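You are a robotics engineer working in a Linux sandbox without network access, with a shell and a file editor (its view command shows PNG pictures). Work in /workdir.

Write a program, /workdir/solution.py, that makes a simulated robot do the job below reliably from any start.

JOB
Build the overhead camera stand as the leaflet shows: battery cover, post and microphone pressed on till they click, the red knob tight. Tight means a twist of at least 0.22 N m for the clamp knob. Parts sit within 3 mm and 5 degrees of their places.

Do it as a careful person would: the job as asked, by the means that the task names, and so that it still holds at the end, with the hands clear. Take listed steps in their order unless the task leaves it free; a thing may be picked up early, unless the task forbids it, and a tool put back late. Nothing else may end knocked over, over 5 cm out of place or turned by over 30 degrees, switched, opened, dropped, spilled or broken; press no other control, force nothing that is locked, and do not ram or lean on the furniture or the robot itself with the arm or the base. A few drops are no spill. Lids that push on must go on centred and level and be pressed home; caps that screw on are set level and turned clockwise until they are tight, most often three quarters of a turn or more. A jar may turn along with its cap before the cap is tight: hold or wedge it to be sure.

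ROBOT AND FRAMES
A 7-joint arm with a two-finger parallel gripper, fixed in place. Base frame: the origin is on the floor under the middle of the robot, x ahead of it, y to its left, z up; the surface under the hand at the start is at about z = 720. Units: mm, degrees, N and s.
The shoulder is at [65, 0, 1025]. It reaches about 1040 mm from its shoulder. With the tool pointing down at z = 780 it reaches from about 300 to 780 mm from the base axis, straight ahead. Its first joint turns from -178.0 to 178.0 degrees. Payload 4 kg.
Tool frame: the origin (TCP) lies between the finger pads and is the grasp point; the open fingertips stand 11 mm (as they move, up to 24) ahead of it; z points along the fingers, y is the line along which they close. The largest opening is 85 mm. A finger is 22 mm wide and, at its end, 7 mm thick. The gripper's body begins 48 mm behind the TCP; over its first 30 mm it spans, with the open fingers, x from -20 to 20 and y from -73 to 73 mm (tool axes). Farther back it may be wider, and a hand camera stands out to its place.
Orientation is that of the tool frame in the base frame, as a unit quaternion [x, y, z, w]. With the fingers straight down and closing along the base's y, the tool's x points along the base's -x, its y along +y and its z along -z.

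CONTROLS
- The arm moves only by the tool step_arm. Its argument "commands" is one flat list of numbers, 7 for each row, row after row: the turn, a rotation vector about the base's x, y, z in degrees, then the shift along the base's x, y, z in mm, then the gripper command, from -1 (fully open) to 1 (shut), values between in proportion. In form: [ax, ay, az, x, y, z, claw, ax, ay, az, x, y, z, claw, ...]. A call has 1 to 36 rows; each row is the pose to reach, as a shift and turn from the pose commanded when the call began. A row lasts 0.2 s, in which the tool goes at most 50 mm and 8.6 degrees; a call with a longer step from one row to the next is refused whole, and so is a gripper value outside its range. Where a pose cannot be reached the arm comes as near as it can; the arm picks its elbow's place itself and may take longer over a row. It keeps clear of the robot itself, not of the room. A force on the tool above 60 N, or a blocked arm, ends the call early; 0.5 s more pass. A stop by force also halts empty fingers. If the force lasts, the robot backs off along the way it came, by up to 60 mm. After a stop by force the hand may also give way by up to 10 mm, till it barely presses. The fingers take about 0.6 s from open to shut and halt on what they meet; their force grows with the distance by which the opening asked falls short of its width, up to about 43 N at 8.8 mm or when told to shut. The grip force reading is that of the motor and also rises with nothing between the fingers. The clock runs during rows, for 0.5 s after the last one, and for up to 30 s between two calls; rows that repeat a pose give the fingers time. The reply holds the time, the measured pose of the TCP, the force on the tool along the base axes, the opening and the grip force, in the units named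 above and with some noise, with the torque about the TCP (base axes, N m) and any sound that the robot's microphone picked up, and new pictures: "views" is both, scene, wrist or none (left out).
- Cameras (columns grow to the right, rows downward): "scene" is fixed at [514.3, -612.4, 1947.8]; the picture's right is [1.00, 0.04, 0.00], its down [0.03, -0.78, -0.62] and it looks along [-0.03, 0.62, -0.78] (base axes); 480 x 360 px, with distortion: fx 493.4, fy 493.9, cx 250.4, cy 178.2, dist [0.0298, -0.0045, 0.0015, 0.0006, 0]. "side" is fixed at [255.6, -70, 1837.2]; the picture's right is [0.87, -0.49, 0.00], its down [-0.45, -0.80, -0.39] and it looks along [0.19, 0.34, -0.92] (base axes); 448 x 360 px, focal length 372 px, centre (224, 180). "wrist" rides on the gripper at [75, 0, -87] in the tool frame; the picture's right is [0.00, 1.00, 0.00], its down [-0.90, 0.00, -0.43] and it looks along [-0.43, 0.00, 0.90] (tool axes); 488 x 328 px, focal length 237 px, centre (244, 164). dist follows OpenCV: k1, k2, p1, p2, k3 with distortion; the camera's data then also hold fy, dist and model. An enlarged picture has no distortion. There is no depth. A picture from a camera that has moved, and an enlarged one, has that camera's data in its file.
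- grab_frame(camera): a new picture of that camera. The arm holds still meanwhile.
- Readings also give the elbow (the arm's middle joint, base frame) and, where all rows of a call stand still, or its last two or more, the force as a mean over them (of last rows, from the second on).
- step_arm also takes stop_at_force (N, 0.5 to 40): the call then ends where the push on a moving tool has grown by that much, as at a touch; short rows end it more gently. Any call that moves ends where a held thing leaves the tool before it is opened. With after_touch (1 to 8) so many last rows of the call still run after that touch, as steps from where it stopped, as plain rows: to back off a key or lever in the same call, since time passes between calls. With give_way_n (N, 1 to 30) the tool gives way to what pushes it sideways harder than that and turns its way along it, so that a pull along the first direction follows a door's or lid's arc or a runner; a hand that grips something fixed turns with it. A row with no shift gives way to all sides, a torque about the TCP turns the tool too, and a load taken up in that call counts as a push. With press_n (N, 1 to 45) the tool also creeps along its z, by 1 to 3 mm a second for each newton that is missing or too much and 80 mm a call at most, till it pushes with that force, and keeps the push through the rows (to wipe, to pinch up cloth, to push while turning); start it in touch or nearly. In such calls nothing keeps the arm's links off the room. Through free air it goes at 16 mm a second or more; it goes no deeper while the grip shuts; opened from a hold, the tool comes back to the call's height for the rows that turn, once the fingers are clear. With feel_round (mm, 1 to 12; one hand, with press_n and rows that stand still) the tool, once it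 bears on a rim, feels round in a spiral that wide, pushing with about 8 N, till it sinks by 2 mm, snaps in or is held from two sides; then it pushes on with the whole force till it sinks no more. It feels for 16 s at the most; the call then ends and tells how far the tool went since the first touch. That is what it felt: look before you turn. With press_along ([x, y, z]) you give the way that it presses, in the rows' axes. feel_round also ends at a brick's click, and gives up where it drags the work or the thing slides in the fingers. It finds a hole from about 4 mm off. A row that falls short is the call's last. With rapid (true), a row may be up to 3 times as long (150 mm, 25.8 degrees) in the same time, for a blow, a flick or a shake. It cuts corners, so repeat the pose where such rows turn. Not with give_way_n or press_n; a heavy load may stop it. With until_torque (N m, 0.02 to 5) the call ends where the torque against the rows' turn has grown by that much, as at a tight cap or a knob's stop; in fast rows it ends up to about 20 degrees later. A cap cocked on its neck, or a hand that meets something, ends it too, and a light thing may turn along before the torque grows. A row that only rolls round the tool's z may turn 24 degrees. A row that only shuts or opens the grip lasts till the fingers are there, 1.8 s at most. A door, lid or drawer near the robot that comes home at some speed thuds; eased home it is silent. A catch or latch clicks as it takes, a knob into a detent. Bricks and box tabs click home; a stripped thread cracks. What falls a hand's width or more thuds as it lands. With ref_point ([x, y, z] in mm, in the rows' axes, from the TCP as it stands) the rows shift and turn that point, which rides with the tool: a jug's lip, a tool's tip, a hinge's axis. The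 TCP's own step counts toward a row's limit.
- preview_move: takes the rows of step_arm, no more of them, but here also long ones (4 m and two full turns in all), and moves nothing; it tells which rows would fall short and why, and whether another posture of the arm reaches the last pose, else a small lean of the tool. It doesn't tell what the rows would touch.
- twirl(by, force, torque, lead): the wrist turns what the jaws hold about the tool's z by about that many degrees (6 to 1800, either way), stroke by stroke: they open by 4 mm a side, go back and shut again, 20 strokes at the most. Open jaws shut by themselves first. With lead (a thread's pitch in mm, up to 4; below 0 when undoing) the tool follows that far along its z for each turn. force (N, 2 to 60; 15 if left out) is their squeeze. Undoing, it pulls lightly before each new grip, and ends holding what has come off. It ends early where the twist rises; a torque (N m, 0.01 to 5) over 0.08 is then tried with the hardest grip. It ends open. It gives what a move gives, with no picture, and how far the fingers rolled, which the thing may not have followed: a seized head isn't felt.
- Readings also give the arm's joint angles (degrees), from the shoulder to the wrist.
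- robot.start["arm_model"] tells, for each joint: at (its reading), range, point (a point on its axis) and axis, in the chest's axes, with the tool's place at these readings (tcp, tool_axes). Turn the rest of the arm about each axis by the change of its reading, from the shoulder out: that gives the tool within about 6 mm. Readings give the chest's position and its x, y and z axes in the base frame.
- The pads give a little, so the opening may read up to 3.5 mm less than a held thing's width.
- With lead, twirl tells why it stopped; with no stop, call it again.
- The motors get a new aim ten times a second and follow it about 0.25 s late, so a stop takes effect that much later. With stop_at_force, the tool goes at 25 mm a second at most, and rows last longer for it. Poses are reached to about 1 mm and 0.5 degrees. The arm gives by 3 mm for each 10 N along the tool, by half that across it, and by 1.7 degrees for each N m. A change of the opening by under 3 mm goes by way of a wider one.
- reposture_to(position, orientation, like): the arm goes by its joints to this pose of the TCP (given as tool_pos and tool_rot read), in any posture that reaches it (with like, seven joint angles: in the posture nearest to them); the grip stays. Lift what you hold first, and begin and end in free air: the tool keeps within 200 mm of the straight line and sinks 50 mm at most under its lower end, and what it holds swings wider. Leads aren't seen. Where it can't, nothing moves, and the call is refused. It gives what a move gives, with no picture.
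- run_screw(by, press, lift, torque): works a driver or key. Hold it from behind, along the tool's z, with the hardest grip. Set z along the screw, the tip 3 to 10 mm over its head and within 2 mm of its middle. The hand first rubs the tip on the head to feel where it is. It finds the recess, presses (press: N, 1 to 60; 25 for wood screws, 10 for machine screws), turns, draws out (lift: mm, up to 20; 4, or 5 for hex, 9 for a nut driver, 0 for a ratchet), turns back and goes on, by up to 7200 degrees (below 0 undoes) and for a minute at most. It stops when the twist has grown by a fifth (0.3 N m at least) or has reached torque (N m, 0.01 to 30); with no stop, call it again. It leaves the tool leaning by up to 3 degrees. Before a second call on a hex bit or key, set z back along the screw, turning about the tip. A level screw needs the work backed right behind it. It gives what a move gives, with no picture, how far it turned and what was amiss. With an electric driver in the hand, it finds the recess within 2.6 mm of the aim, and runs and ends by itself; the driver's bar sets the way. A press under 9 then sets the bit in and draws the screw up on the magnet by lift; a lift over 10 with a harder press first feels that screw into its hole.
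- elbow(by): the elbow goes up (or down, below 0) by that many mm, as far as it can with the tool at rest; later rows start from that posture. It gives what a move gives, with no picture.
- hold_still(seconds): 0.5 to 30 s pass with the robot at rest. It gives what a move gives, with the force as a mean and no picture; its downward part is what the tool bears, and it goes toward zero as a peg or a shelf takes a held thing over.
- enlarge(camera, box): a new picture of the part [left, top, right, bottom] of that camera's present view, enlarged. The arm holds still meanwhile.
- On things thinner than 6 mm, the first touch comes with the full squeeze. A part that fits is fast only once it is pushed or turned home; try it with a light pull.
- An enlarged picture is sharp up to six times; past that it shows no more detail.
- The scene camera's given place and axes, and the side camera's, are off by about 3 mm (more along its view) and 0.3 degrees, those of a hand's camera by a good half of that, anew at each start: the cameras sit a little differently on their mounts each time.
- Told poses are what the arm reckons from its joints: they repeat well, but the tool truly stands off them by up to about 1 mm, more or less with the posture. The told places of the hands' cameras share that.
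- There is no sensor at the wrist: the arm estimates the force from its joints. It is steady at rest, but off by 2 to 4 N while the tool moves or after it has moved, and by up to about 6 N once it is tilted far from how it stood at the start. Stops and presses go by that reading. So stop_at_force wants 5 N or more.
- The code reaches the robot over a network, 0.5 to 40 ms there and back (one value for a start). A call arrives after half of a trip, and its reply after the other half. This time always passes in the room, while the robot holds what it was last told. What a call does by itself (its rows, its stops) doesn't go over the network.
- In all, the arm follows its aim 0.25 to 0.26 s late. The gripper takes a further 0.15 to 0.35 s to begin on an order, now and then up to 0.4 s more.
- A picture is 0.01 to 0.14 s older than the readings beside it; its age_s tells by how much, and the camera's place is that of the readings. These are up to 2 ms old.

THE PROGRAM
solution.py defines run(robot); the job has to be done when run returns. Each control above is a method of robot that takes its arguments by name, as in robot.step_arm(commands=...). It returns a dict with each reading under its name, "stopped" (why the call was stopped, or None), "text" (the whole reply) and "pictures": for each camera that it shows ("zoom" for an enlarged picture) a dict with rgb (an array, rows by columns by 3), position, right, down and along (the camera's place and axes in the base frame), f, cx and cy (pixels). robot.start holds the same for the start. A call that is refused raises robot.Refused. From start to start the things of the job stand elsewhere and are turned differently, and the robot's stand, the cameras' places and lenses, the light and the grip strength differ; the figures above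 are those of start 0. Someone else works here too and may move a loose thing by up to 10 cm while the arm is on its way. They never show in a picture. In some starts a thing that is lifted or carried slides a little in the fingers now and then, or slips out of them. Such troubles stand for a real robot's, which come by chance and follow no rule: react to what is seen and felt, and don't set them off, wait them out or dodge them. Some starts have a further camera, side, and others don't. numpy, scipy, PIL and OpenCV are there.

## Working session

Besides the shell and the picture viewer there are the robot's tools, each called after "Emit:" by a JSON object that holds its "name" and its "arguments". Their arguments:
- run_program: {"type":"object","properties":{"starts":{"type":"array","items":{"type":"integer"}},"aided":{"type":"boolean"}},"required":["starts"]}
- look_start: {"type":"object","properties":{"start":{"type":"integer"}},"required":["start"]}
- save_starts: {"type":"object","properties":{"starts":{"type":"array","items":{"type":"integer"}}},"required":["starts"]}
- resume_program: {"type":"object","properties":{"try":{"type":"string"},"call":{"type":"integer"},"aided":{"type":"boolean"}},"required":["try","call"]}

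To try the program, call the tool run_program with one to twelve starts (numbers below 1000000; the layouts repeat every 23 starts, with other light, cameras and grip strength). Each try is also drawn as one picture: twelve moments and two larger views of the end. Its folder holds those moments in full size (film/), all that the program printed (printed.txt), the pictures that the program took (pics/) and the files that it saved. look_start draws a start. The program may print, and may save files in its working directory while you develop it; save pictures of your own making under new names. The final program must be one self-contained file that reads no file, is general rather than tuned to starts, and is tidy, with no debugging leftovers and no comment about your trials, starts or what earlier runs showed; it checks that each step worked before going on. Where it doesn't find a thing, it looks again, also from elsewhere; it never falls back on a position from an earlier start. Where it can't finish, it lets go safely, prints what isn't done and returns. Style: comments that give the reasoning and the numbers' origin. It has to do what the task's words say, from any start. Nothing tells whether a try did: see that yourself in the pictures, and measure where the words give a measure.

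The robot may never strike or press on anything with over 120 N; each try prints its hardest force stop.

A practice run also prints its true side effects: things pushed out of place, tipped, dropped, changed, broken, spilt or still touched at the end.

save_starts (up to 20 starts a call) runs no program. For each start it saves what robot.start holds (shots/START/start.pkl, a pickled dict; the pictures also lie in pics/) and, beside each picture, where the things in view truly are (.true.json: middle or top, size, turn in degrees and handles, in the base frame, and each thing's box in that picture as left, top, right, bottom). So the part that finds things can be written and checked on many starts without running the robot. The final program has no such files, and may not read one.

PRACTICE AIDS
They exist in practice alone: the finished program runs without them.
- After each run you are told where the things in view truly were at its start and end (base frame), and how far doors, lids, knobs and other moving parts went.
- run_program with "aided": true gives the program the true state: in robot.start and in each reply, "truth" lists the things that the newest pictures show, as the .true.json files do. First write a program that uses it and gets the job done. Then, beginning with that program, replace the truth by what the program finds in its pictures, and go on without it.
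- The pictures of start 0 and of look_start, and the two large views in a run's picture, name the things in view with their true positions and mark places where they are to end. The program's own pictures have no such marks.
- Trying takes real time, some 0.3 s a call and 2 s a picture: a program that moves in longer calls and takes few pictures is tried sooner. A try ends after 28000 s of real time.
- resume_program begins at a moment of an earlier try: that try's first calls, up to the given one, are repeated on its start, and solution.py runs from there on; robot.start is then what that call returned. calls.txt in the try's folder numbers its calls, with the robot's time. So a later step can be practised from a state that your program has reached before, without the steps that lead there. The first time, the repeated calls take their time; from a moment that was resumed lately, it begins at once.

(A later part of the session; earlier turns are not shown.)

```bash
cd /workdir && wc -l src/*.py && cat src/h_build.py
```

```text
   228 src/a_geom.py
   131 src/b_models.py
   272 src/c_vision.py
   235 src/d_bench.py
   139 src/e_arm.py
   210 src/f_plan.py
   224 src/g_eyes.py
   519 src/h_build.py
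  1958 total
# ---------------------------------------------------------------- building

class Step:
    """A picture of the leaflet.

    host: the part that this one goes on (None: the base). place: its origin in the host's frame.
    bears: how far over that place the hand can take it by lowering alone.
    entries: the heights over that at which it could land on a rim or a tip.
    roll: how the wrist is best turned for it.
    """

    def __init__(self, name, host, place, entries, clicks=False, bears=0.0, roll=0):
        self.part, self.host, self.place = PARTS[name], PARTS.get(host), shift(*place)
        self.entries, self.clicks, self.bears, self.roll = entries, clicks, bears, roll


THREAD_PITCH, THREAD_LENGTH = 1.25, 7.5  # M8; how far the knob runs down from where it first bears
STEPS = {step.part.name: step for step in (
    Step("first battery", None, (44.5, -50, 12), [18]),
    Step("second battery", None, (75.5, -50, 12), [18]),
    Step("cover", None, (60, -50, 12), [50, 18], clicks=True),
    Step("post", None, (-30, 35, 13.3), [27], clicks=True),
    Step("sleeve", "post", (0, 0, 34.7), [128, 113]),
    Step("boom", "post", (0, 0, 126.7), [36, 21]),
    Step("washer", "post", (0, 0, 148.7), [14]),
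    # Set on with the wrist wound back, so that the first stroke is a long one.
    Step("knob", "post", (0, 0, 151.5), [4], bears=THREAD_LENGTH, roll=120),
    Step("weight", "boom", (-68, 0, 10), [28]),
    Step("lamp", "boom", (57, 0, -2), [12]),
    Step("camera", "boom", (118, 0, -6), [16, 6]),
    Step("mic", None, (-95, -50, 12), [16], clicks=True),
    # Squeezed oval, it only takes the microphone's tip; once let go it springs round and slides on.
    Step("foam", "mic", (0, 0, 49), [4], bears=22))}
# Where to try next after landing on a rim, in the tool's x and y. The holes have about
# 1 mm of play, and the camera's slanting view is least sure along x.
MISSES = [(0, 0), (0, 0), (0.9, 0), (-0.9, 0), (0, 0.9), (0, -0.9), (1.8, 0), (-1.8, 0)]
TOUCH = 6.0  # N; the force reading is off by up to 4 N on a moving arm
PUSH = 5.5  # mm past a touch; the arm gives 1 mm for about 2 N, and a catch takes 5 N
TIGHT = 0.33  # N m; the 0.22 asked for, and twice the error of the reading


class Screwing:
    """Turns the knob on its stud, stroke by stroke. Unless the knob is pushed down meanwhile, the twist
    lifts the post out of its catch. A stop by torque would let that push off, so the end is felt for in steps."""

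    RUN = 360 * THREAD_LENGTH / THREAD_PITCH

    def __init__(self, arm):
        self.arm, knob = arm, arm.aim @ arm.held
        grip = Grip(arm.part, 0, 0, arm.part.top, arm.part.depth)
        self.centred = knob @ turn(z=heading(inverse(arm.held)[:2, 0])) @ grip.tool
        self.askew = inverse(self.centred) @ arm.aim  # till the first new grip
        self.turned = self.wound = 0.0  # the knob in all, and the wrist
        # The last joint has to stay within 140 degrees of its middle.
        self.first, self.last = arm.reading["joint angles"][6] + np.array([-140, 140])
        self.strains = []

    def pose(self, height):
        sunk = THREAD_PITCH * min(self.turned, self.RUN + 360) / 360
        return shift(z=height - sunk) @ self.centred @ turn(z=self.wound) @ self.askew

    def twist(self, by):
        """Turns on, and says whether that seems to have taken more than the turns before."""
        arm, rows, count = self.arm, [self.pose(-PUSH)], int(abs(by) / 8) + 1
        for _ in range(count):
            self.turned += by / count
            self.wound += by / count
            rows.append(self.pose(-PUSH))
        if arm.play(rows):
            left = turn_between(rows[-1], arm.aim)[2]
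            left = (left + 10) % 360 - 10 if by > 0 else left
            self.turned, self.wound = self.turned - left, self.wound - left
        # Two rough measures: the reading, and how far the arm gives (1.7 degrees for each N m).
        self.strains.append(0.3 * arm.reading["moment"][2] + 0.7 * turn_between(arm.aim, arm.pose)[2] / 1.7)
        return self.strains[-1] - np.median(self.strains) > 0.2

    def open(self):
        """Lets go, and gives the twist that the knob had. The torque reading has an offset
        that only holds still while the arm does, so that is what the reading loses."""
        holding = self.arm.reading["moment"][2]
        self.arm.grip(48)
        return holding - self.arm.reading["moment"][2]

    def shut(self):
        self.arm.go(self.pose(0), 6)
        self.arm.grip(0)
        if self.arm.width < 30:
            raise Dropped("it has come off the stud")

    def tighten(self):
        """From a grip on the knob to an open hand. Says whether it was measured as tight."""
        torques = [0.0]
        while True:
            free_run = self.RUN - 330 - self.turned  # the thread may take up to a turn early
            if torques[-1] > 0.15:
                self.twist((TIGHT + 0.1 - torques[-1]) / 0.013)  # the twist grows by 0.013 N m a degree
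            elif free_run > 1:
                self.twist(min(self.last - self.wound, free_run))
            else:
                while self.wound < self.last and not self.twist(10):
                    pass
            torques.append(self.open())
            self.askew = np.eye(4)
            # Weak fingers may slip on the knob a little short of the aim.
            if torques[-1] > TIGHT or sum(torque > 0.15 for torque in torques) > 8 or self.turned > 2 * self.RUN:
                return max(torques) > TIGHT - 0.06
            if self.wound > self.last - 30:
                self.arm.go(self.pose(0))
                self.arm.roll(self.first - self.wound)
                self.wound = self.first
            self.shut()


class Builder:
    """Does the steps."""

    def __init__(self, robot):
        self.arm = Arm(robot)
        self.eyes = Eyes(robot, self.arm)
        self.flaws = []  # of parts that are built in, and that further tries didn't mend

    @property
    def bench(self):
        return self.eyes.bench

    def seat(self, step):
        return (self.bench.poses[step.host] if step.host else self.bench.base) @ step.place

    def landing(self, step):
        return self.seat(step) @ shift(z=step.bears)

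    def pick(self, part, grip):
        arm, bench, model = self.arm, self.bench, part.model
        travel(arm, Planner(bench), bench.poses[part] @ grip.tool @ shift(z=-grip.standoff), grip.opening)
        # A last look, since someone may have moved it while the hand was on its way.
        views, others = [self.eyes.picture(carry(bench.poses[part], model.corners), 12)], bench.things(part)
        pose = fit(model, bench.poses[part], views, (0.1, 0.1, 0.7, 1.5, 1.5, 0.2), 4, others)
        if match(model, pose, views, others) < GONE:
            raise Setback("it has been moved")
        bench.poses[part] = pose
        tool = pose @ grip.tool
        stop = arm.go(tool @ shift(z=-grip.standoff / 2), 5, stop_at_force=1.5 * TOUCH)
        if not stop:
            arm.trim()
            stop = arm.go(tool, 4, stop_at_force=1.5 * TOUCH)
        if stop:
            bench.snags.append(tool)
            arm.go(tool @ shift(z=-grip.standoff))
            raise Setback("the fingers met something on the way in")
        # The foam takes 2 N for a squeeze of 5 mm, which is many times its weight.
        squeeze = 5 if model is FOAM else 0
        arm.grip(grip.width - squeeze if squeeze else 0)
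        if abs(arm.width + squeeze - grip.width) > 4:
            arm.grip(grip.opening)
            arm.go(tool @ shift(z=-grip.standoff))
            raise Setback("the fingers didn't close on it")
        arm.part, arm.held = part, inverse(arm.pose) @ bench.poses.pop(part)
        arm.held[1, 3] = inverse(grip.tool)[1, 3]
        if not part.sides:  # told with its y between the pads
            arm.held = arm.held @ turn(z=heading(arm.held[1, :2]) - 90)
        stop = arm.go(shift(*grip.lift) @ arm.aim, 8)
        if stop:
            raise Setback(stop)

    def hand_over(self):
        """From here on the held part counts as standing where it is."""
        arm = self.arm
        self.bench.poses[arm.part] = arm.pose @ arm.held
        arm.part = arm.held = None

    def release(self, standoff):
        """Opens a little and backs the hand off along its fingers."""
        arm = self.arm
        self.hand_over()
        arm.grip(arm.width + 14)
        arm.go(arm.aim @ shift(z=-standoff), 15)

    def set_down(self, tilt=0):
        """Stands the held part on a free spot."""
        arm = self.arm
        for _ in range(3):
            planner = Planner(self.bench, spare=0.4)
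            for _ in range(2):  # once more there, in case it has slid on the way
                self.eyes.look_at_held()
                spots = planner.free_spots(arm.part, carry(arm.pose @ arm.held, arm.part.model.middle))
                tool = planner.placing(arm.part, arm.held, arm.width, tilt, spots, arm.aim)
                if tool is None:
                    raise Setback("there is no way to set it down")
                travel(arm, planner, shift(z=30) @ tool)
            if not arm.go(shift(z=8) @ tool, 4, stop_at_force=TOUCH):
                arm.trim()
                arm.go(tool, 2, stop_at_force=TOUCH)
                return self.release(60)
            self.bench.snags.append(tool)
            arm.go(shift(z=50) @ arm.aim)
        raise Setback("something is in the way at every free spot")

    def stand_up(self, part):
        """Moves a part to a free spot, upright or on the way to that. Says whether it could be gripped."""
        grip, tilt = Planner(self.bench, part).righting(part)
        if grip:
            self.pick(part, grip)
            self.set_down(tilt)
        return grip is not None

    def make_room(self, part):
        """Moves the nearest loose part that can be in the open hand's way."""
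        bench = self.bench

        def gap(other):
            return other.model.bulk.gap(part.model.skin, inverse(bench.poses[other]) @ bench.poses[part], 100)

        for other in sorted((p for p in bench.loose() if p is not part and gap(p) < 70), key=gap):
            self.eyes.locate(other)
            if self.stand_up(other):
                return self.eyes.locate(other)
        raise Setback("there is no room to grip it")

    def fetch(self, step):
        """Picks the step's part up the way it has to be held, standing it up first if need be."""
        part = step.part
        for _ in range(6):
            self.eyes.locate(part)
            grip = Planner(self.bench, part).fitting_grip(step, self.landing(step))
            if grip:
                return self.pick(part, grip)
            if not self.stand_up(part):
                self.make_room(part)
        raise Setback("it won't stand up")

    def take_aim(self, step):
        """Looks at the held part and its host from right beside the place, where the errors
        of arm and camera are the same for both. Gives the tool's pose with the part landed."""
        arm, bench, planner = self.arm, self.bench, Planner(self.bench, spare=0.4)
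        spin = planner.fitting_spin(step, self.landing(step), arm.held, arm.width)
        if spin is None:
            raise Setback("the hand has no room at its place")
        mouth = carry(self.landing(step), circle(16, step.entries[-1])[::4])
        over = shift(z=step.entries[0]) @ self.landing(step) @ turn(z=spin) @ inverse(arm.held)
        options = []
        for offset in itertools.product((0, -30, -55), (0, -45, 45), (-18, -45, -75)):
            tool = over @ shift(*offset)
            if in_reach(tool) and planner.room(tool, arm.width, arm.part, arm.held) > 10:
                screens = Bulk(planner.things + [(fingers(arm.width), tool), (arm.part.model, tool @ arm.held)])
                hidden = screens.hides(mouth + 2 * UP, (tool @ self.eyes.mount)[:3, 3]).any(0).mean()
                options.append((hidden + np.linalg.norm(offset) / 250, tool))
        if not options:
            raise Setback("the hand has no room over its place")
        travel(arm, planner, min(options, key=lambda o: o[0])[1])
        self.eyes.look_at_host(step.host, mouth)
        self.eyes.look_at_held()
        home = self.landing(step) @ turn(z=spin) @ inverse(arm.held)
        # Pushed in aslant, a part would swivel on between the pads.
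        if angle(home[:3, 2], -UP) > 12 or not Planner(bench, spare=0.4).can_fit(step, home, arm.width):
            raise Setback("it has slid too far in the fingers")
        return home

    def lower(self, step, home):
        """Lowers the part by touch, creeping at each rim. Says whether it got all the way down."""
        arm = self.arm
        top = step.entries[0] + 4
        travel(arm, Planner(self.bench), shift(z=top + 16) @ home)
        for height in (top + 8, top):
            arm.go(shift(z=height) @ home, 4)
            arm.trim()
        arm.clicked = False
        heights = [top]
        while heights[-1] > 0.5:
            # A stop comes 0.25 s late: 1 mm a row keeps a landing under 10 N.
            careful = any(-3 < heights[-1] - rim < 7 for rim in (*step.entries, -2))
            heights.append(max(heights[-1] - (1 if careful else 4), 0.5))
        arm.play([shift(z=height) @ home for height in heights], stop_at_force=TOUCH)
        left = (arm.pose - home)[2, 3]
        if 2.5 < left < step.entries[-1] - 4:  # it is in, and merely rubs
            arm.go(shift(z=0.5 - left) @ arm.aim, 1.5, stop_at_force=2 * TOUCH)
            left = (arm.pose - home)[2, 3]
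        if left > 2.5 and not arm.clicked:
            arm.go(shift(z=top + 14 - left) @ arm.aim, 10)
            return False
        return True

    def press(self):
        """Presses the held part till its catch clicks, with 20 N at most: beyond that it slides in the fingers."""
        arm, start = self.arm, self.arm.aim
        for depth in (4.5, 7, 10):
            arm.go(shift(z=-depth) @ start, 1.5)
            if arm.clicked:
                break
        arm.go(shift(z=-2) @ start)
        return arm.clicked

    def push_on(self, part):
        """Presses on a fitted part's top with the shut fingertips."""
        arm, planner = self.arm, Planner(self.bench)
        tool = planner.from_above(self.bench.poses[part] @ shift(z=part.top), 0, range(0, 360, 15))
        travel(arm, planner, shift(z=40) @ tool, 0)
        arm.go(shift(z=-PUSH) @ tool, 3, stop_at_force=2.5 * TOUCH)
        arm.go(shift(z=30) @ tool, 8)

    def secure(self):
        """If a catch has been heard to let go, presses home all that are in, each by what stands on it."""
        built = self.bench.built
        for _ in range(3):
            if not self.arm.popped:
                return
            self.arm.popped = False
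            for pile in (("cover",), ("knob", "post"), ("foam", "mic")):
                for part in [PARTS[name] for name in pile if PARTS[name] in built][:1]:
                    self.push_on(part)
        if self.arm.popped:
            self.flaws.append("a catch keeps letting go")

    def boom_line(self):
        """Where the boom belongs, whatever the post's play in its socket."""
        return self.bench.base @ STEPS["post"].place @ STEPS["boom"].place

    def boom_miss(self):
        """Measures the boom. Gives how far the camera's hole stands aside from where it belongs."""
        bench, boom = self.bench, PARTS["boom"]
        views = self.eyes.look(carry(self.boom_line(), BOOM.skin.dots[::7]), 20, 280, 2)
        bench.move_base(fit(BASE, bench.base, views, (0.02, 0.02, 0.5, 1.5, 1.5, 0.2), 4, bench.things(BASE)))
        pose, others = self.boom_line(), bench.things(boom)
        for reach in (12, 4):
            pose = fit(BOOM, pose, views, (0.5, 1, 3, 1, 1, 0.5), reach, others, pose)
        bench.poses[boom] = pose
        return abs((inverse(self.boom_line()) @ pose @ STEPS["camera"].place)[1, 3])

    def straighten_boom(self):
        """Closes the fingers just to the boom's width round its far end, which swings it into line."""
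        arm, planner = self.arm, Planner(self.bench)
        # Tightening again will drag it clockwise by about half a millimetre.
        tool = planner.from_above(self.boom_line() @ shift(125, 0.5, 2), 50, (0, 180))
        travel(arm, planner, shift(z=40) @ tool, FULL_OPENING)
        arm.go(shift(z=20) @ tool, 5)
        arm.trim()
        if not arm.go(tool, 4, stop_at_force=TOUCH):
            for opening in (66, 58, 50.5, 64):  # in steps, so as not to fling it
                arm.grip(opening)
        arm.go(shift(z=40) @ tool, 10)

    def clamp(self, step):
        """Screws the held knob tight. It drags the boom round on its way down; if that ends
        out of line, the knob is eased by a quarter turn and the boom set straight."""
        arm, bench, screwing = self.arm, self.bench, Screwing(self.arm)
        self.hand_over()

        def leave():
            bench.poses[step.part] = self.seat(step)
            arm.go(screwing.pose(40), 15)

        def take():
            screwing.wound = screwing.first + 90
            travel(arm, Planner(bench), screwing.pose(40), 56)
            screwing.shut()

        tight = screwing.tighten()
        leave()
        if not (tight or self.inspect(step)):
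            raise Setback("its thread doesn't take")
        bench.built.append(step.part)
        for _ in range(3):
            # Half of the 3 mm allowed; the camera's play in its hole takes up to 1 mm more.
            if self.boom_miss() < 1.5 and tight:
                return
            take()
            screwing.twist(-90)
            screwing.open()
            leave()
            self.flaws.append("the knob isn't tight")
            try:
                self.straighten_boom()
            finally:
                take()
                tight = screwing.tighten()
                self.flaws.pop()
                leave()
        self.flaws += ["the knob isn't tight"] * (not tight) + ["the boom is out of line"] * bool(self.boom_miss() > 3)

    def sits(self, step, views):
        """Do the views show the part in its place? If not, it is noted as missing."""
        bench, part, model, seat = self.bench, step.part, step.part.model, self.seat(step)
        others = bench.things(part)
        # The boom hangs by 5 degrees till the knob is down.
        pose = fit(model, seat, views, (1, 3 if model is BOOM else 1, 1, 0.7, 0.7, 0.7), 3 + model.radius / 15, others, seat)
        score = match(model, pose, views, others)
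        free_score, free = bench.refined(part, seat, views)
        astray = (free_score > max(1.25 * score, FOUND)
                  and (np.linalg.norm((free - seat)[:3, 3]) > 3.5 or angle(free[:3, 2], seat[:3, 2]) > 8))
        if astray or score < GONE or np.linalg.norm((pose - seat)[:3, 3]) > 3:
            bench.poses[part] = free
            return False
        return True

    def inspect(self, step):
        """Looks at a part's place from two sides. Says whether it sits there."""
        model, seat = step.part.model, self.seat(step)
        self.bench.poses[step.part] = seat
        return self.sits(step, self.eyes.look(carry(seat, model.skin.dots[::7]), 20, 220 + model.radius / 2, 2))

    def do(self, step):
        arm, part = self.arm, step.part
        self.fetch(step)
        if not any(self.lower(step, self.take_aim(step) @ shift(*miss)) for miss in MISSES):
            raise Setback("it won't go in")
        if part.model is KNOB:
            return self.clamp(step)
        if part.model is BOOM:
            arm.roll(-2)  # about as far as the knob will drag it the other way
        clicked = step.clicks and self.press()
        self.release(part.depth + 25)
        self.bench.poses[part] = self.seat(step)
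        if part.model is FOAM:
            self.push_on(part)
        if step.clicks and not clicked:
            raise Setback("it hasn't clicked")
        # A catch only clicks with its part in place.
        if not (clicked or self.inspect(step)):
            raise Setback("it doesn't sit in its place")
        self.bench.built.append(part)

    def let_go(self):
        """Empties the hand without dropping anything: on a free spot, else on whatever is below."""
        arm, part = self.arm, self.arm.part
        for tilt in (0, 90, angle(arm.held[:3, 2], -UP)):
            try:
                return self.set_down(tilt)
            except Dropped:
                raise
            except Setback:
                continue
        arm.go(shift(z=BOARD_TOP - 12 - arm.aim[2, 3]) @ arm.aim, 4, stop_at_force=TOUCH)
        self.release(40)
        self.bench.lose(part)

    def recover(self, step, setback):
        """Frees the hand after a setback and looks at what that may have changed."""
        arm, bench = self.arm, self.bench
        if arm.part and not isinstance(setback, Dropped):
            with contextlib.suppress(Dropped):
                self.let_go()
        fallen = arm.part
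        if fallen:
            self.hand_over()
            bench.lose(fallen)
            # The fingers may have shut on what the part was going over.
            arm.grip(fallen.widths[0] + 10)
        elif arm.opening < arm.width - 3:
            arm.grip(arm.width + 10)
        while Planner(bench).room(arm.aim, arm.width) < WIDE and not arm.go(shift(z=30) @ arm.aim, 10):
            pass
        self.eyes.find_base()
        over_place = fallen is step.part and np.linalg.norm((bench.last_seen[fallen] - carry(self.seat(step), fallen.model.middle))[:2]) < 10
        if over_place and self.inspect(step) and not step.clicks and fallen.model is not KNOB:
            bench.built.append(fallen)
        elif fallen:
            self.eyes.look_round(bench.last_seen[fallen])

    def complete(self, step):
        """Does a step, mending setbacks. Raises if they go on."""
        setback = None
        for _ in range(8):
            try:
                if setback:
                    self.recover(step, setback)
                if step.part not in self.bench.built:
                    self.do(step)
                return self.secure()
            except (Setback, self.arm.robot.Refused) as trouble:
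                setback = trouble
                print(f"{step.part.name}: {setback}")
        raise setback

    def check_stand(self):
        """Looks whether the parts that merely rest on the stand are still there."""
        bench = self.bench
        steps = [STEPS[name] for name in ("weight", "lamp", "camera", "foam")]
        views = self.eyes.look(np.vstack([carry(self.seat(s), s.part.model.skin.dots[::7]) for s in steps]), 10, 320, 3)
        for step in steps:
            if not (self.sits(step, views) or self.inspect(step)):
                bench.built.remove(step.part)

    def build(self):
        eyes = self.eyes
        eyes.find_bench()
        eyes.calibrate()
        # No way is planned low over the bench while a part is unaccounted for, if looking again can help it.
        for yaws in (YAWS, (60, 90), (-60, -90)):
            if len(self.bench.poses) < len(PARTS):
                eyes.survey(yaws)
        for _ in range(2):
            if self.missing():
                for name in self.missing():
                    self.complete(STEPS[name])
                self.check_stand()

    def missing(self):
        return [name for name, step in STEPS.items() if not self.bench or step.part not in self.bench.built]

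    def withdraw(self):
        """Ends with the hand empty, open and well above everything."""
        with contextlib.suppress(Dropped):
            if self.arm.part:
                self.let_go()
        self.arm.part = None
        travel(self.arm, Planner(self.bench), overhead(self.arm.aim))
        self.arm.grip(FULL_OPENING)


def run(robot):
    builder = Builder(robot)
    for task in (builder.build, builder.withdraw):
        try:
            task()
        except (Setback, robot.Refused) as setback:
            print("Gave up:", setback)
        if not builder.bench:
            break
    undone = builder.missing() + builder.flaws
    print("Not done: " + ", ".join(undone) if undone else "The stand is built.")
```

```bash
cd /workdir && cat src/g_eyes.py src/e_arm.py
```

```text
# ----------------------------------------------------------------- looking

YAWS = range(-140, 141, 20)  # of the hand, for a look


def travel(arm, planner, goal, opening=None):
    """Takes the hand through free air to the goal, changing its opening on the way."""
    def arrives(pose):
        stop = arm.play(planner.route(arm.aim, pose, widest, arm.part, arm.held))
        if stop and "out of reach" not in stop:
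            raise Setback(stop)
        arm.raise_elbow()
        return np.linalg.norm((arm.pose - pose)[:3, 3]) < 4 and np.linalg.norm(turn_between(arm.pose, pose)) < 2

    arm.opening = arm.opening if opening is None else opening
    widest = max(arm.width, arm.opening)
    if not (arrives(goal) or arrives(goal)):
        arrives(overhead(goal))
        arm.untangle()
        if not arrives(goal):
            raise Setback("the arm falls short")


def overhead(pose):
    """A resting pose in that direction, with room to swing: 400 mm up, at half the arm's reach."""
    return shift(*SHOULDER[:2], BOARD_TOP + 400) @ turn(z=heading(pose[:3, 3] - SHOULDER)) @ shift(380) @ DOWNWARD


class Eyes:
    """Takes pictures with the hand camera and keeps the bench up to date."""

    def __init__(self, robot, arm):
        self.robot, self.arm = robot, arm
        self.lens = robot.grab_frame(camera="wrist")["pictures"]["wrist"]
        self.mount = inverse(arm.pose) @ camera_pose(self.lens)
        self.mount_error = np.eye(4)
        self.grey = self.bench = None

    def picture(self, points, margin):
        """An enlarged view of the points, with that many millimetres round them."""
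        lens, tool = self.lens, self.arm.pose
        size = np.array(lens["rgb"].shape[1::-1])
        seen = carry(inverse(tool @ self.mount), points)
        scale = lens["f"] / np.maximum(seen[:, 2:], 30)
        low, high = ((seen[:, :2] - margin) * scale).min(0), ((seen[:, :2] + margin) * scale).max(0)
        half = np.clip(((high - low) / size).max(), 1 / 6, 1) * size / 2  # sharp up to six times
        middle = np.clip((low + high) / 2 + (lens["cx"], lens["cy"]), half, size - half)
        box = np.clip(np.r_[middle - half, middle + half], 0, np.r_[size, size]).tolist()
        picture = self.robot.enlarge(camera="wrist", box=box)["pictures"]["zoom"]
        view = View(picture, camera_pose(picture) @ self.mount_error, [(fingers(self.arm.width), tool)])
        view.grey = view.grey if self.grey is None else self.grey
        return view

    def look(self, points, margin, distance, count, yaws=YAWS, along=(0, 0, 0)):
        """Views of the points from up to `count` sides."""
        planner, views = Planner(self.bench), []
        for _ in range(count):
            tool = planner.viewpoint(self.arm.aim, self.mount[:3, 3], points, distance, views, yaws, along)
            if tool is not None:
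                travel(self.arm, planner, tool)
                views.append(self.picture(points, margin))
        return views

    def find_bench(self):
        """Finds board and leaflet with the fixed cameras; if the arm hides them, it is swung aside."""
        arm, views = self.arm, []
        cameras = [name for name in self.robot.start["pictures"] if name != "wrist"]
        # Higher than anything on the table, and with the last joint in the middle of its range.
        arm.play(straight(arm.aim, shift(z=max(BOARD_TOP + 320 - arm.aim[2, 3], 0)) @ arm.aim, np.linspace(0, 1, 8)))
        arm.roll(arm.reading["joint angles"][6])
        arm.raise_elbow()
        for aside in (0, -35, 70):
            arm.play(stepped(arm.aim, nudged(arm.aim, SHOULDER, aside * UP), 45, swung))
            for name in cameras:
                height, width = self.robot.start["pictures"][name]["rgb"].shape[:2]
                picture = self.robot.enlarge(camera=name, box=[0, 0, width, height])["pictures"]["zoom"]
                views.insert(cameras.index(name), View(picture, camera_pose(picture)))
            board = find_workplace(views)
            leaflet = None if board is None else find_leaflet(views, board)
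            if leaflet is not None:
                self.bench = Bench(board, leaflet)
                return
        raise Setback("the board and the leaflet are nowhere to be seen")

    def calibrate(self):
        """The hand camera sits up to 3 mm and 0.3 degrees off its told place. Seen with
        the hand turned four ways, the base only stays put for the right correction."""
        bench = self.bench
        corners = carry(bench.base, oblong(130, 80, 12))
        views = [view for yaw in (-130, -45, 45, 130) for view in self.look(corners, 25, 360, 1, [yaw])]
        if len(views) < 2:
            raise Setback("the base is out of the hand's reach")
        base = fit(BASE, bench.base, views, (0.01, 0.01, 2, 10, 10, 0.1), 25)
        told = views[0].pose
        for reach in (8, 3):
            base = fit(BASE, base, views, (0.05, 0.05, 1, 4, 4, 0.5), reach, mount_spread=np.repeat((0.15, 1.5), 3))
        if match(BASE, base, views) < GONE:
            raise Setback("the base isn't where the fixed cameras show it")
        self.mount_error = inverse(told) @ views[0].pose
        bench.base, bench.board = base, shift(*base[:3, 3]) @ turn(z=heading(base[:3, 0])) @ inverse(BASE_ON_BOARD)

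    def find_base(self):
        """Looks where the base stands now, as it too is loose."""
        bench = self.bench
        views = self.look(carry(bench.base, oblong(130, 80, 12)), 100, 450, 2)
        offsets = grid((-132, 132), (-132, 132), 6).reshape(-1, 3)
        _, rough = max((scan(BASE, bench.base @ turn(z=yaw), offsets, views, 3) for yaw in range(-46, 47, 2)), key=lambda t: t[0])
        found = []
        for pose in (bench.base, rough):
            bench.move_base(pose)
            pose = fit(BASE, pose, views, (0.01, 0.01, 1.5, 5, 5, 0.1), 8, bench.things(BASE))
            found.append((match(BASE, pose, views, bench.things(BASE)), pose))
        bench.move_base(max(found, key=lambda t: t[0])[1])

    def survey(self, yaws=YAWS):
        """Looks over the board and the table round it, high enough to pass over any part."""
        bench, views = self.bench, []
        stations = [(x, -70) for x in range(-490, 491, 140)] + [(x, 140) for x in range(490, -491, -140)]
        areas = [carry(bench.board, circle(150, 0, x, y)[::6]) for x, y in stations]
        first = np.argmin([np.linalg.norm(area.mean(0) - self.arm.aim[:3, 3]) for area in areas])
        for area in areas[first:] + areas[:first]:
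            views += self.look(area, 0, 420, 1, yaws)
        self.grey = bench.grey(views)
        for view in views:
            view.grey = self.grey
        bench.board = fit(BOARD, bench.board, views, (0.01, 0.01, 0.3, 2, 2, 0.1), 5, bench.things(BOARD))
        bench.leaflet = fit(LEAFLET, bench.leaflet, views, (0.01, 0.01, 1.5, 8, 8, 0.1), 15)
        for part in bench.review(views):
            self.look_closely(part)

    def look_round(self, spot):
        """Looks from two sides at all within 15 cm of the spot: as far as a thing is moved, and its own size."""
        area = circle(150, self.bench.board[2, 3], *spot[:2])[::6]
        for part in self.bench.review(self.look(area, 0, 400, 2)):
            self.look_closely(part)

    def look_closely(self, part):
        """Measures a loose part in close views. Says whether it was there."""
        bench, model = self.bench, part.model
        for _ in range(3):
            expected = bench.middle(part)
            pose = bench.poses[part]
            lying = abs(pose[2, 2]) < 0.9  # then it takes a look at its ends to tell which is which
            views = self.look(carry(pose, model.skin.dots[::7]), 20, 250 + model.radius / 2, 2 + lying,
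                              along=pose[:3, 2] * lying)
            score, pose = bench.refined(part, pose, views)
            if score < SURE:
                score, pose = max((score, pose), bench.search(part, views), key=lambda t: t[0])
            if score < GONE:
                break
            if score > FOUND:
                bench.poses[part] = pose
                # A part that was far off may be cut off in these views.
                if np.linalg.norm(bench.middle(part) - expected) < 12:
                    return True
        bench.lose(part)
        return False

    def locate(self, part):
        """Finds a part: where it was last seen, else near there, else anywhere on the table."""
        bench = self.bench

        def found():
            return part in bench.poses and self.look_closely(part)

        if found():
            return
        if part in bench.last_seen:
            self.look_round(bench.last_seen[part])
            if found():
                return
        # With the hand turned to either side, the camera sees past things and glare shifts.
        for yaws in ((60, 90), (-60, -90)):
            self.survey(yaws)
            if found():
                return
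        raise Setback("it is nowhere to be seen")

    def look_at_host(self, host, mouth):
        """Updates the pose of what the held part goes on (None: the base), above all near these points."""
        arm, bench = self.arm, self.bench
        views = [self.picture(mouth, 30), self.picture(mouth, 120)]
        others = bench.things(host or BASE) + [(arm.part.model, arm.pose @ arm.held)]
        if host:
            pose = fit(host.model, bench.poses[host], views, (0.3, 0.3, 0.5, 1, 1, 0.2), 4, others, shift(*mouth.mean(0)))
        else:
            pose = fit(BASE, bench.base, views, (0.02, 0.02, 0.5, 1.5, 1.5, 0.2), 4, others)
        if match(host.model if host else BASE, pose, views, others) < GONE / 2:
            raise Setback("its place isn't where it was")
        if host:
            bench.poses[host] = pose
        else:
            bench.move_base(pose)

    def look_at_held(self):
        """Updates the held part's pose, which changes if it slides. Raises if it is gone."""
        arm = self.arm
        model, tool, others = arm.part.model, arm.pose, self.bench.things()
        if model is FOAM:
            model = squashed(FOAM, arm.reading["width"] + 0.4)  # the pads give that much
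        before = tool @ arm.held
        views = [self.picture(carry(before, model.corners), 14)]
        # The pads square and centre it; it can only slide along them and swivel between them.
        pads = tool @ shift(z=12)
        pose = fit(model, before, views, (0.3, 1, 0.3, 0.5, 0.3, 0.5), 2.5, others, pads)
        score = match(model, pose, views, others)
        # The farther a pose is from the one expected, the better it has to match.
        guesses = [(before, 1.15)]
        if score < SURE:
            slides = grid((-21, 21), (-21, 30), 3).reshape(-1, 3)[:, [0, 2, 1]] @ tool[:3, :3].T
            swivels = [nudged(before, pads[:3, 3], swivel * tool[:3, 1]) for swivel in range(-48, 49, 4)]
            guesses.append((max((scan(model, p, slides, views, 1.6) for p in swivels), key=lambda t: t[0])[1], 1.3))
        for guess, handicap in guesses:
            slid = fit(model, guess, views, (0.3, 4, 0.3, 2, 0.3, 3), 6, others, pads)
            slid_score = match(model, slid, views, others)
            if slid_score > handicap * score:
                pose, score = slid, slid_score
        if score < GONE and arm.reading["finger_force"] > 10 and arm.width > 10:
            raise Setback("it can't be made out in the fingers")
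        if score < GONE:
            raise Dropped("it is no longer between the fingers")
        arm.held = inverse(tool) @ pose


# --------------------------------------------------------------------- arm

SHOULDER = np.array([65.0, 0.0, 1025.0])
UPPER_ARM, FOREARM, WRIST_TO_TOOL = 421.0, 314.0, 309.5  # between the joints of arm_model
FULL_OPENING = 85
DOWNWARD = turn(x=180)  # the tool pointing down, with its camera toward +x


def posture(tool):
    """With the elbow up: the distance from shoulder to wrist, the elbow's height, the wrist's
    bend (joint 6; below zero if bent upward) and its roll (joint 7; zero with the camera on the far side)."""
    out = tool[:3, 3] - WRIST_TO_TOOL * tool[:3, 2] - SHOULDER
    stretch = np.linalg.norm(out)
    rise = np.degrees(np.arcsin(out[2] / stretch))

    def corner(near, far):
        return np.degrees(np.arccos(np.clip((near ** 2 + stretch ** 2 - far ** 2) / (2 * near * stretch), -1, 1)))

    elbow = SHOULDER[2] + UPPER_ARM * np.sin(np.radians(rise + corner(UPPER_ARM, FOREARM)))
    forearm, _, above = (turn(z=heading(out)) @ turn(y=corner(FOREARM, UPPER_ARM) - rise))[:3, :3].T @ tool[:3, :3]
    # With a straight wrist, joints 5 and 7 can trade their turns; a little bias settles that.
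    return stretch, elbow, angle(forearm, UP) * -np.sign(above[2]), heading(forearm + 0.25 * above)


def in_reach(tool, spare=1.0):
    """Inside the joints' ranges (735 mm stretched out, 117 and 175 degrees) and off the robot's own
    column, with a wrist that needn't flip. A goal keeps something to spare, to give the way there some play."""
    stretch, _, bend, roll = posture(tool)
    column = min(np.hypot(*(tool[:2, 3] - back * tool[:2, 2] - SHOULDER[:2])) for back in (0, WRIST_TO_TOOL))
    return (255 + 15 * spare < stretch < 730 - 8 * spare and -12 + 10 * spare < bend < 115 - 6 * spare
            and abs(roll) < 170 - (22 if bend > 25 else 60) * spare and column > 170 + 30 * spare)


def straight(a, b, shares):
    """Poses on the straight way from a to b."""
    rotation, translation = turn_between(a, b), (b - a)[:3, 3]
    return [nudged(a, a[:3, 3], share * rotation, share * translation) for share in shares]


def swung(a, b, shares):
    """Poses on an arc round the shoulder from a to b. The hand rolls the way
    round that doesn't pass the end of the last joint."""
    ends = []
    for pose in (a, b):
        bearing = heading(pose[:3, 3] - SHOULDER)
        local = turn(z=-bearing) @ shift(*-SHOULDER) @ pose
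        lean, roll = swing(-UP, local[:3, 2]), posture(pose)[3]
        yaw = roll + wrapped(heading((turn(*-lean) @ local)[:3, 0]) - roll)
        ends.append(np.r_[bearing, local[:3, 3], lean, yaw])
    mixes = [ends[0] + share * (ends[1] - ends[0]) for share in shares]
    return [shift(*SHOULDER) @ turn(z=m[0]) @ shift(*m[1:4]) @ turn(*m[4:7]) @ turn(z=m[7]) @ DOWNWARD for m in mixes]


def effort(a, b, stride=45.0):
    """Roughly the rows that it takes from a to b. The tool may turn 8.6 degrees in a row; if the
    last joint has to turn faster than that, the arm helps it by swinging its elbow far aside."""
    turning = max(abs(posture(a)[3] - posture(b)[3]), np.linalg.norm(turn_between(a, b)))
    return max(np.linalg.norm((b - a)[:3, 3]) / stride, turning / 8)


def stepped(a, b, stride, way=straight):
    """The way from a to b in equal rows of at most `stride` mm."""
    rough = way(a, b, np.linspace(0, 1, 7))
    count = int(6 * max(effort(p, q, stride) for p, q in zip(rough, rough[1:]))) + 1
    return way(a, b, np.arange(1, count + 1) / count)


class Arm:
    """Moves the robot and keeps its newest readings."""

    def __init__(self, robot):
        self.robot, self.reading = robot, robot.start
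        self.aim = self.pose  # rows count from the pose last commanded, not from the one reached
        self.opening = FULL_OPENING
        self.clicked = self.popped = False  # the last sound of a catch was a click; one has let go
        self.part, self.held = None, None  # what the fingers hold, and its pose in the tool frame

    @property
    def pose(self):
        pose = shift(*self.reading["tool_pos"])
        pose[:3, :3] = Rotation.from_quat(self.reading["tool_rot"]).as_matrix()
        return pose

    @property
    def width(self):
        return int(np.clip(round(self.reading["width"]), 0, FULL_OPENING))

    def play(self, poses, **options):
        """One row for each pose. Gives why it was stopped, or None."""
        claw = 1 - 2 * self.opening / FULL_OPENING
        for first in range(0, len(poses), 36):
            some = poses[first:first + 36]
            rows = [[*turn_between(self.aim, p), *(p - self.aim)[:3, 3], claw] for p in some]
            self.reading = self.robot.step_arm(commands=np.round(rows, 4).ravel().tolist(), **options)
            for sound in re.findall("snap|pop", str(self.reading.get("heard"))):
                self.clicked, self.popped = sound == "snap", self.popped or sound == "pop"
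            fell_short = next((key for key in self.reading if "out of reach" in key), None)
            if self.reading["stopped"] or fell_short:
                self.aim = self.pose
                if self.part and "left the tool" in str(self.reading["stopped"]):
                    raise Dropped("it has slipped out of the fingers")
                return self.reading["stopped"] or fell_short
            self.aim = some[-1]
        return None

    def go(self, pose, stride=20.0, **options):
        return self.play(stepped(self.aim, pose, stride), **options)

    def trim(self):
        """In free air: makes the next move take out what the last one missed. The miss
        (up to 1 mm) depends on the direction, so this helps if the move goes on the same way."""
        self.aim = self.pose

    def roll(self, by):
        """Turns about the tool's z: clockwise from above, when that points down."""
        count = int(abs(by) / 9) + 1
        self.play([self.aim @ turn(z=by * k / count) for k in range(1, count + 1)])

    def raise_elbow(self):
        """The arm lets its elbow drift aside; the reach is reckoned for an elbow that is up."""
        if self.reading["elbow"][2] < posture(self.aim)[1] - 20:
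            self.reading = self.robot.elbow(by=200)
            self.trim()

    def untangle(self):
        """High up and in free air: goes by the joints into the plain posture, pointing down."""
        bearing = heading(self.aim[:3, 3] - SHOULDER)
        upright = Rotation.from_matrix((turn(z=bearing) @ DOWNWARD)[:3, :3])
        self.reading = self.robot.reposture_to(position=self.aim[:3, 3].tolist(), orientation=upright.as_quat().tolist(),
                                               like=[bearing, 20, 0, 90, 0, 70, 0])
        self.trim()

    def grip(self, opening):
        self.opening = min(opening, FULL_OPENING)
        # The fingers may start 0.75 s late; a stop meanwhile leaves them halfway.
        if self.play([self.aim] * 2):
            self.play([self.aim] * 2)
```

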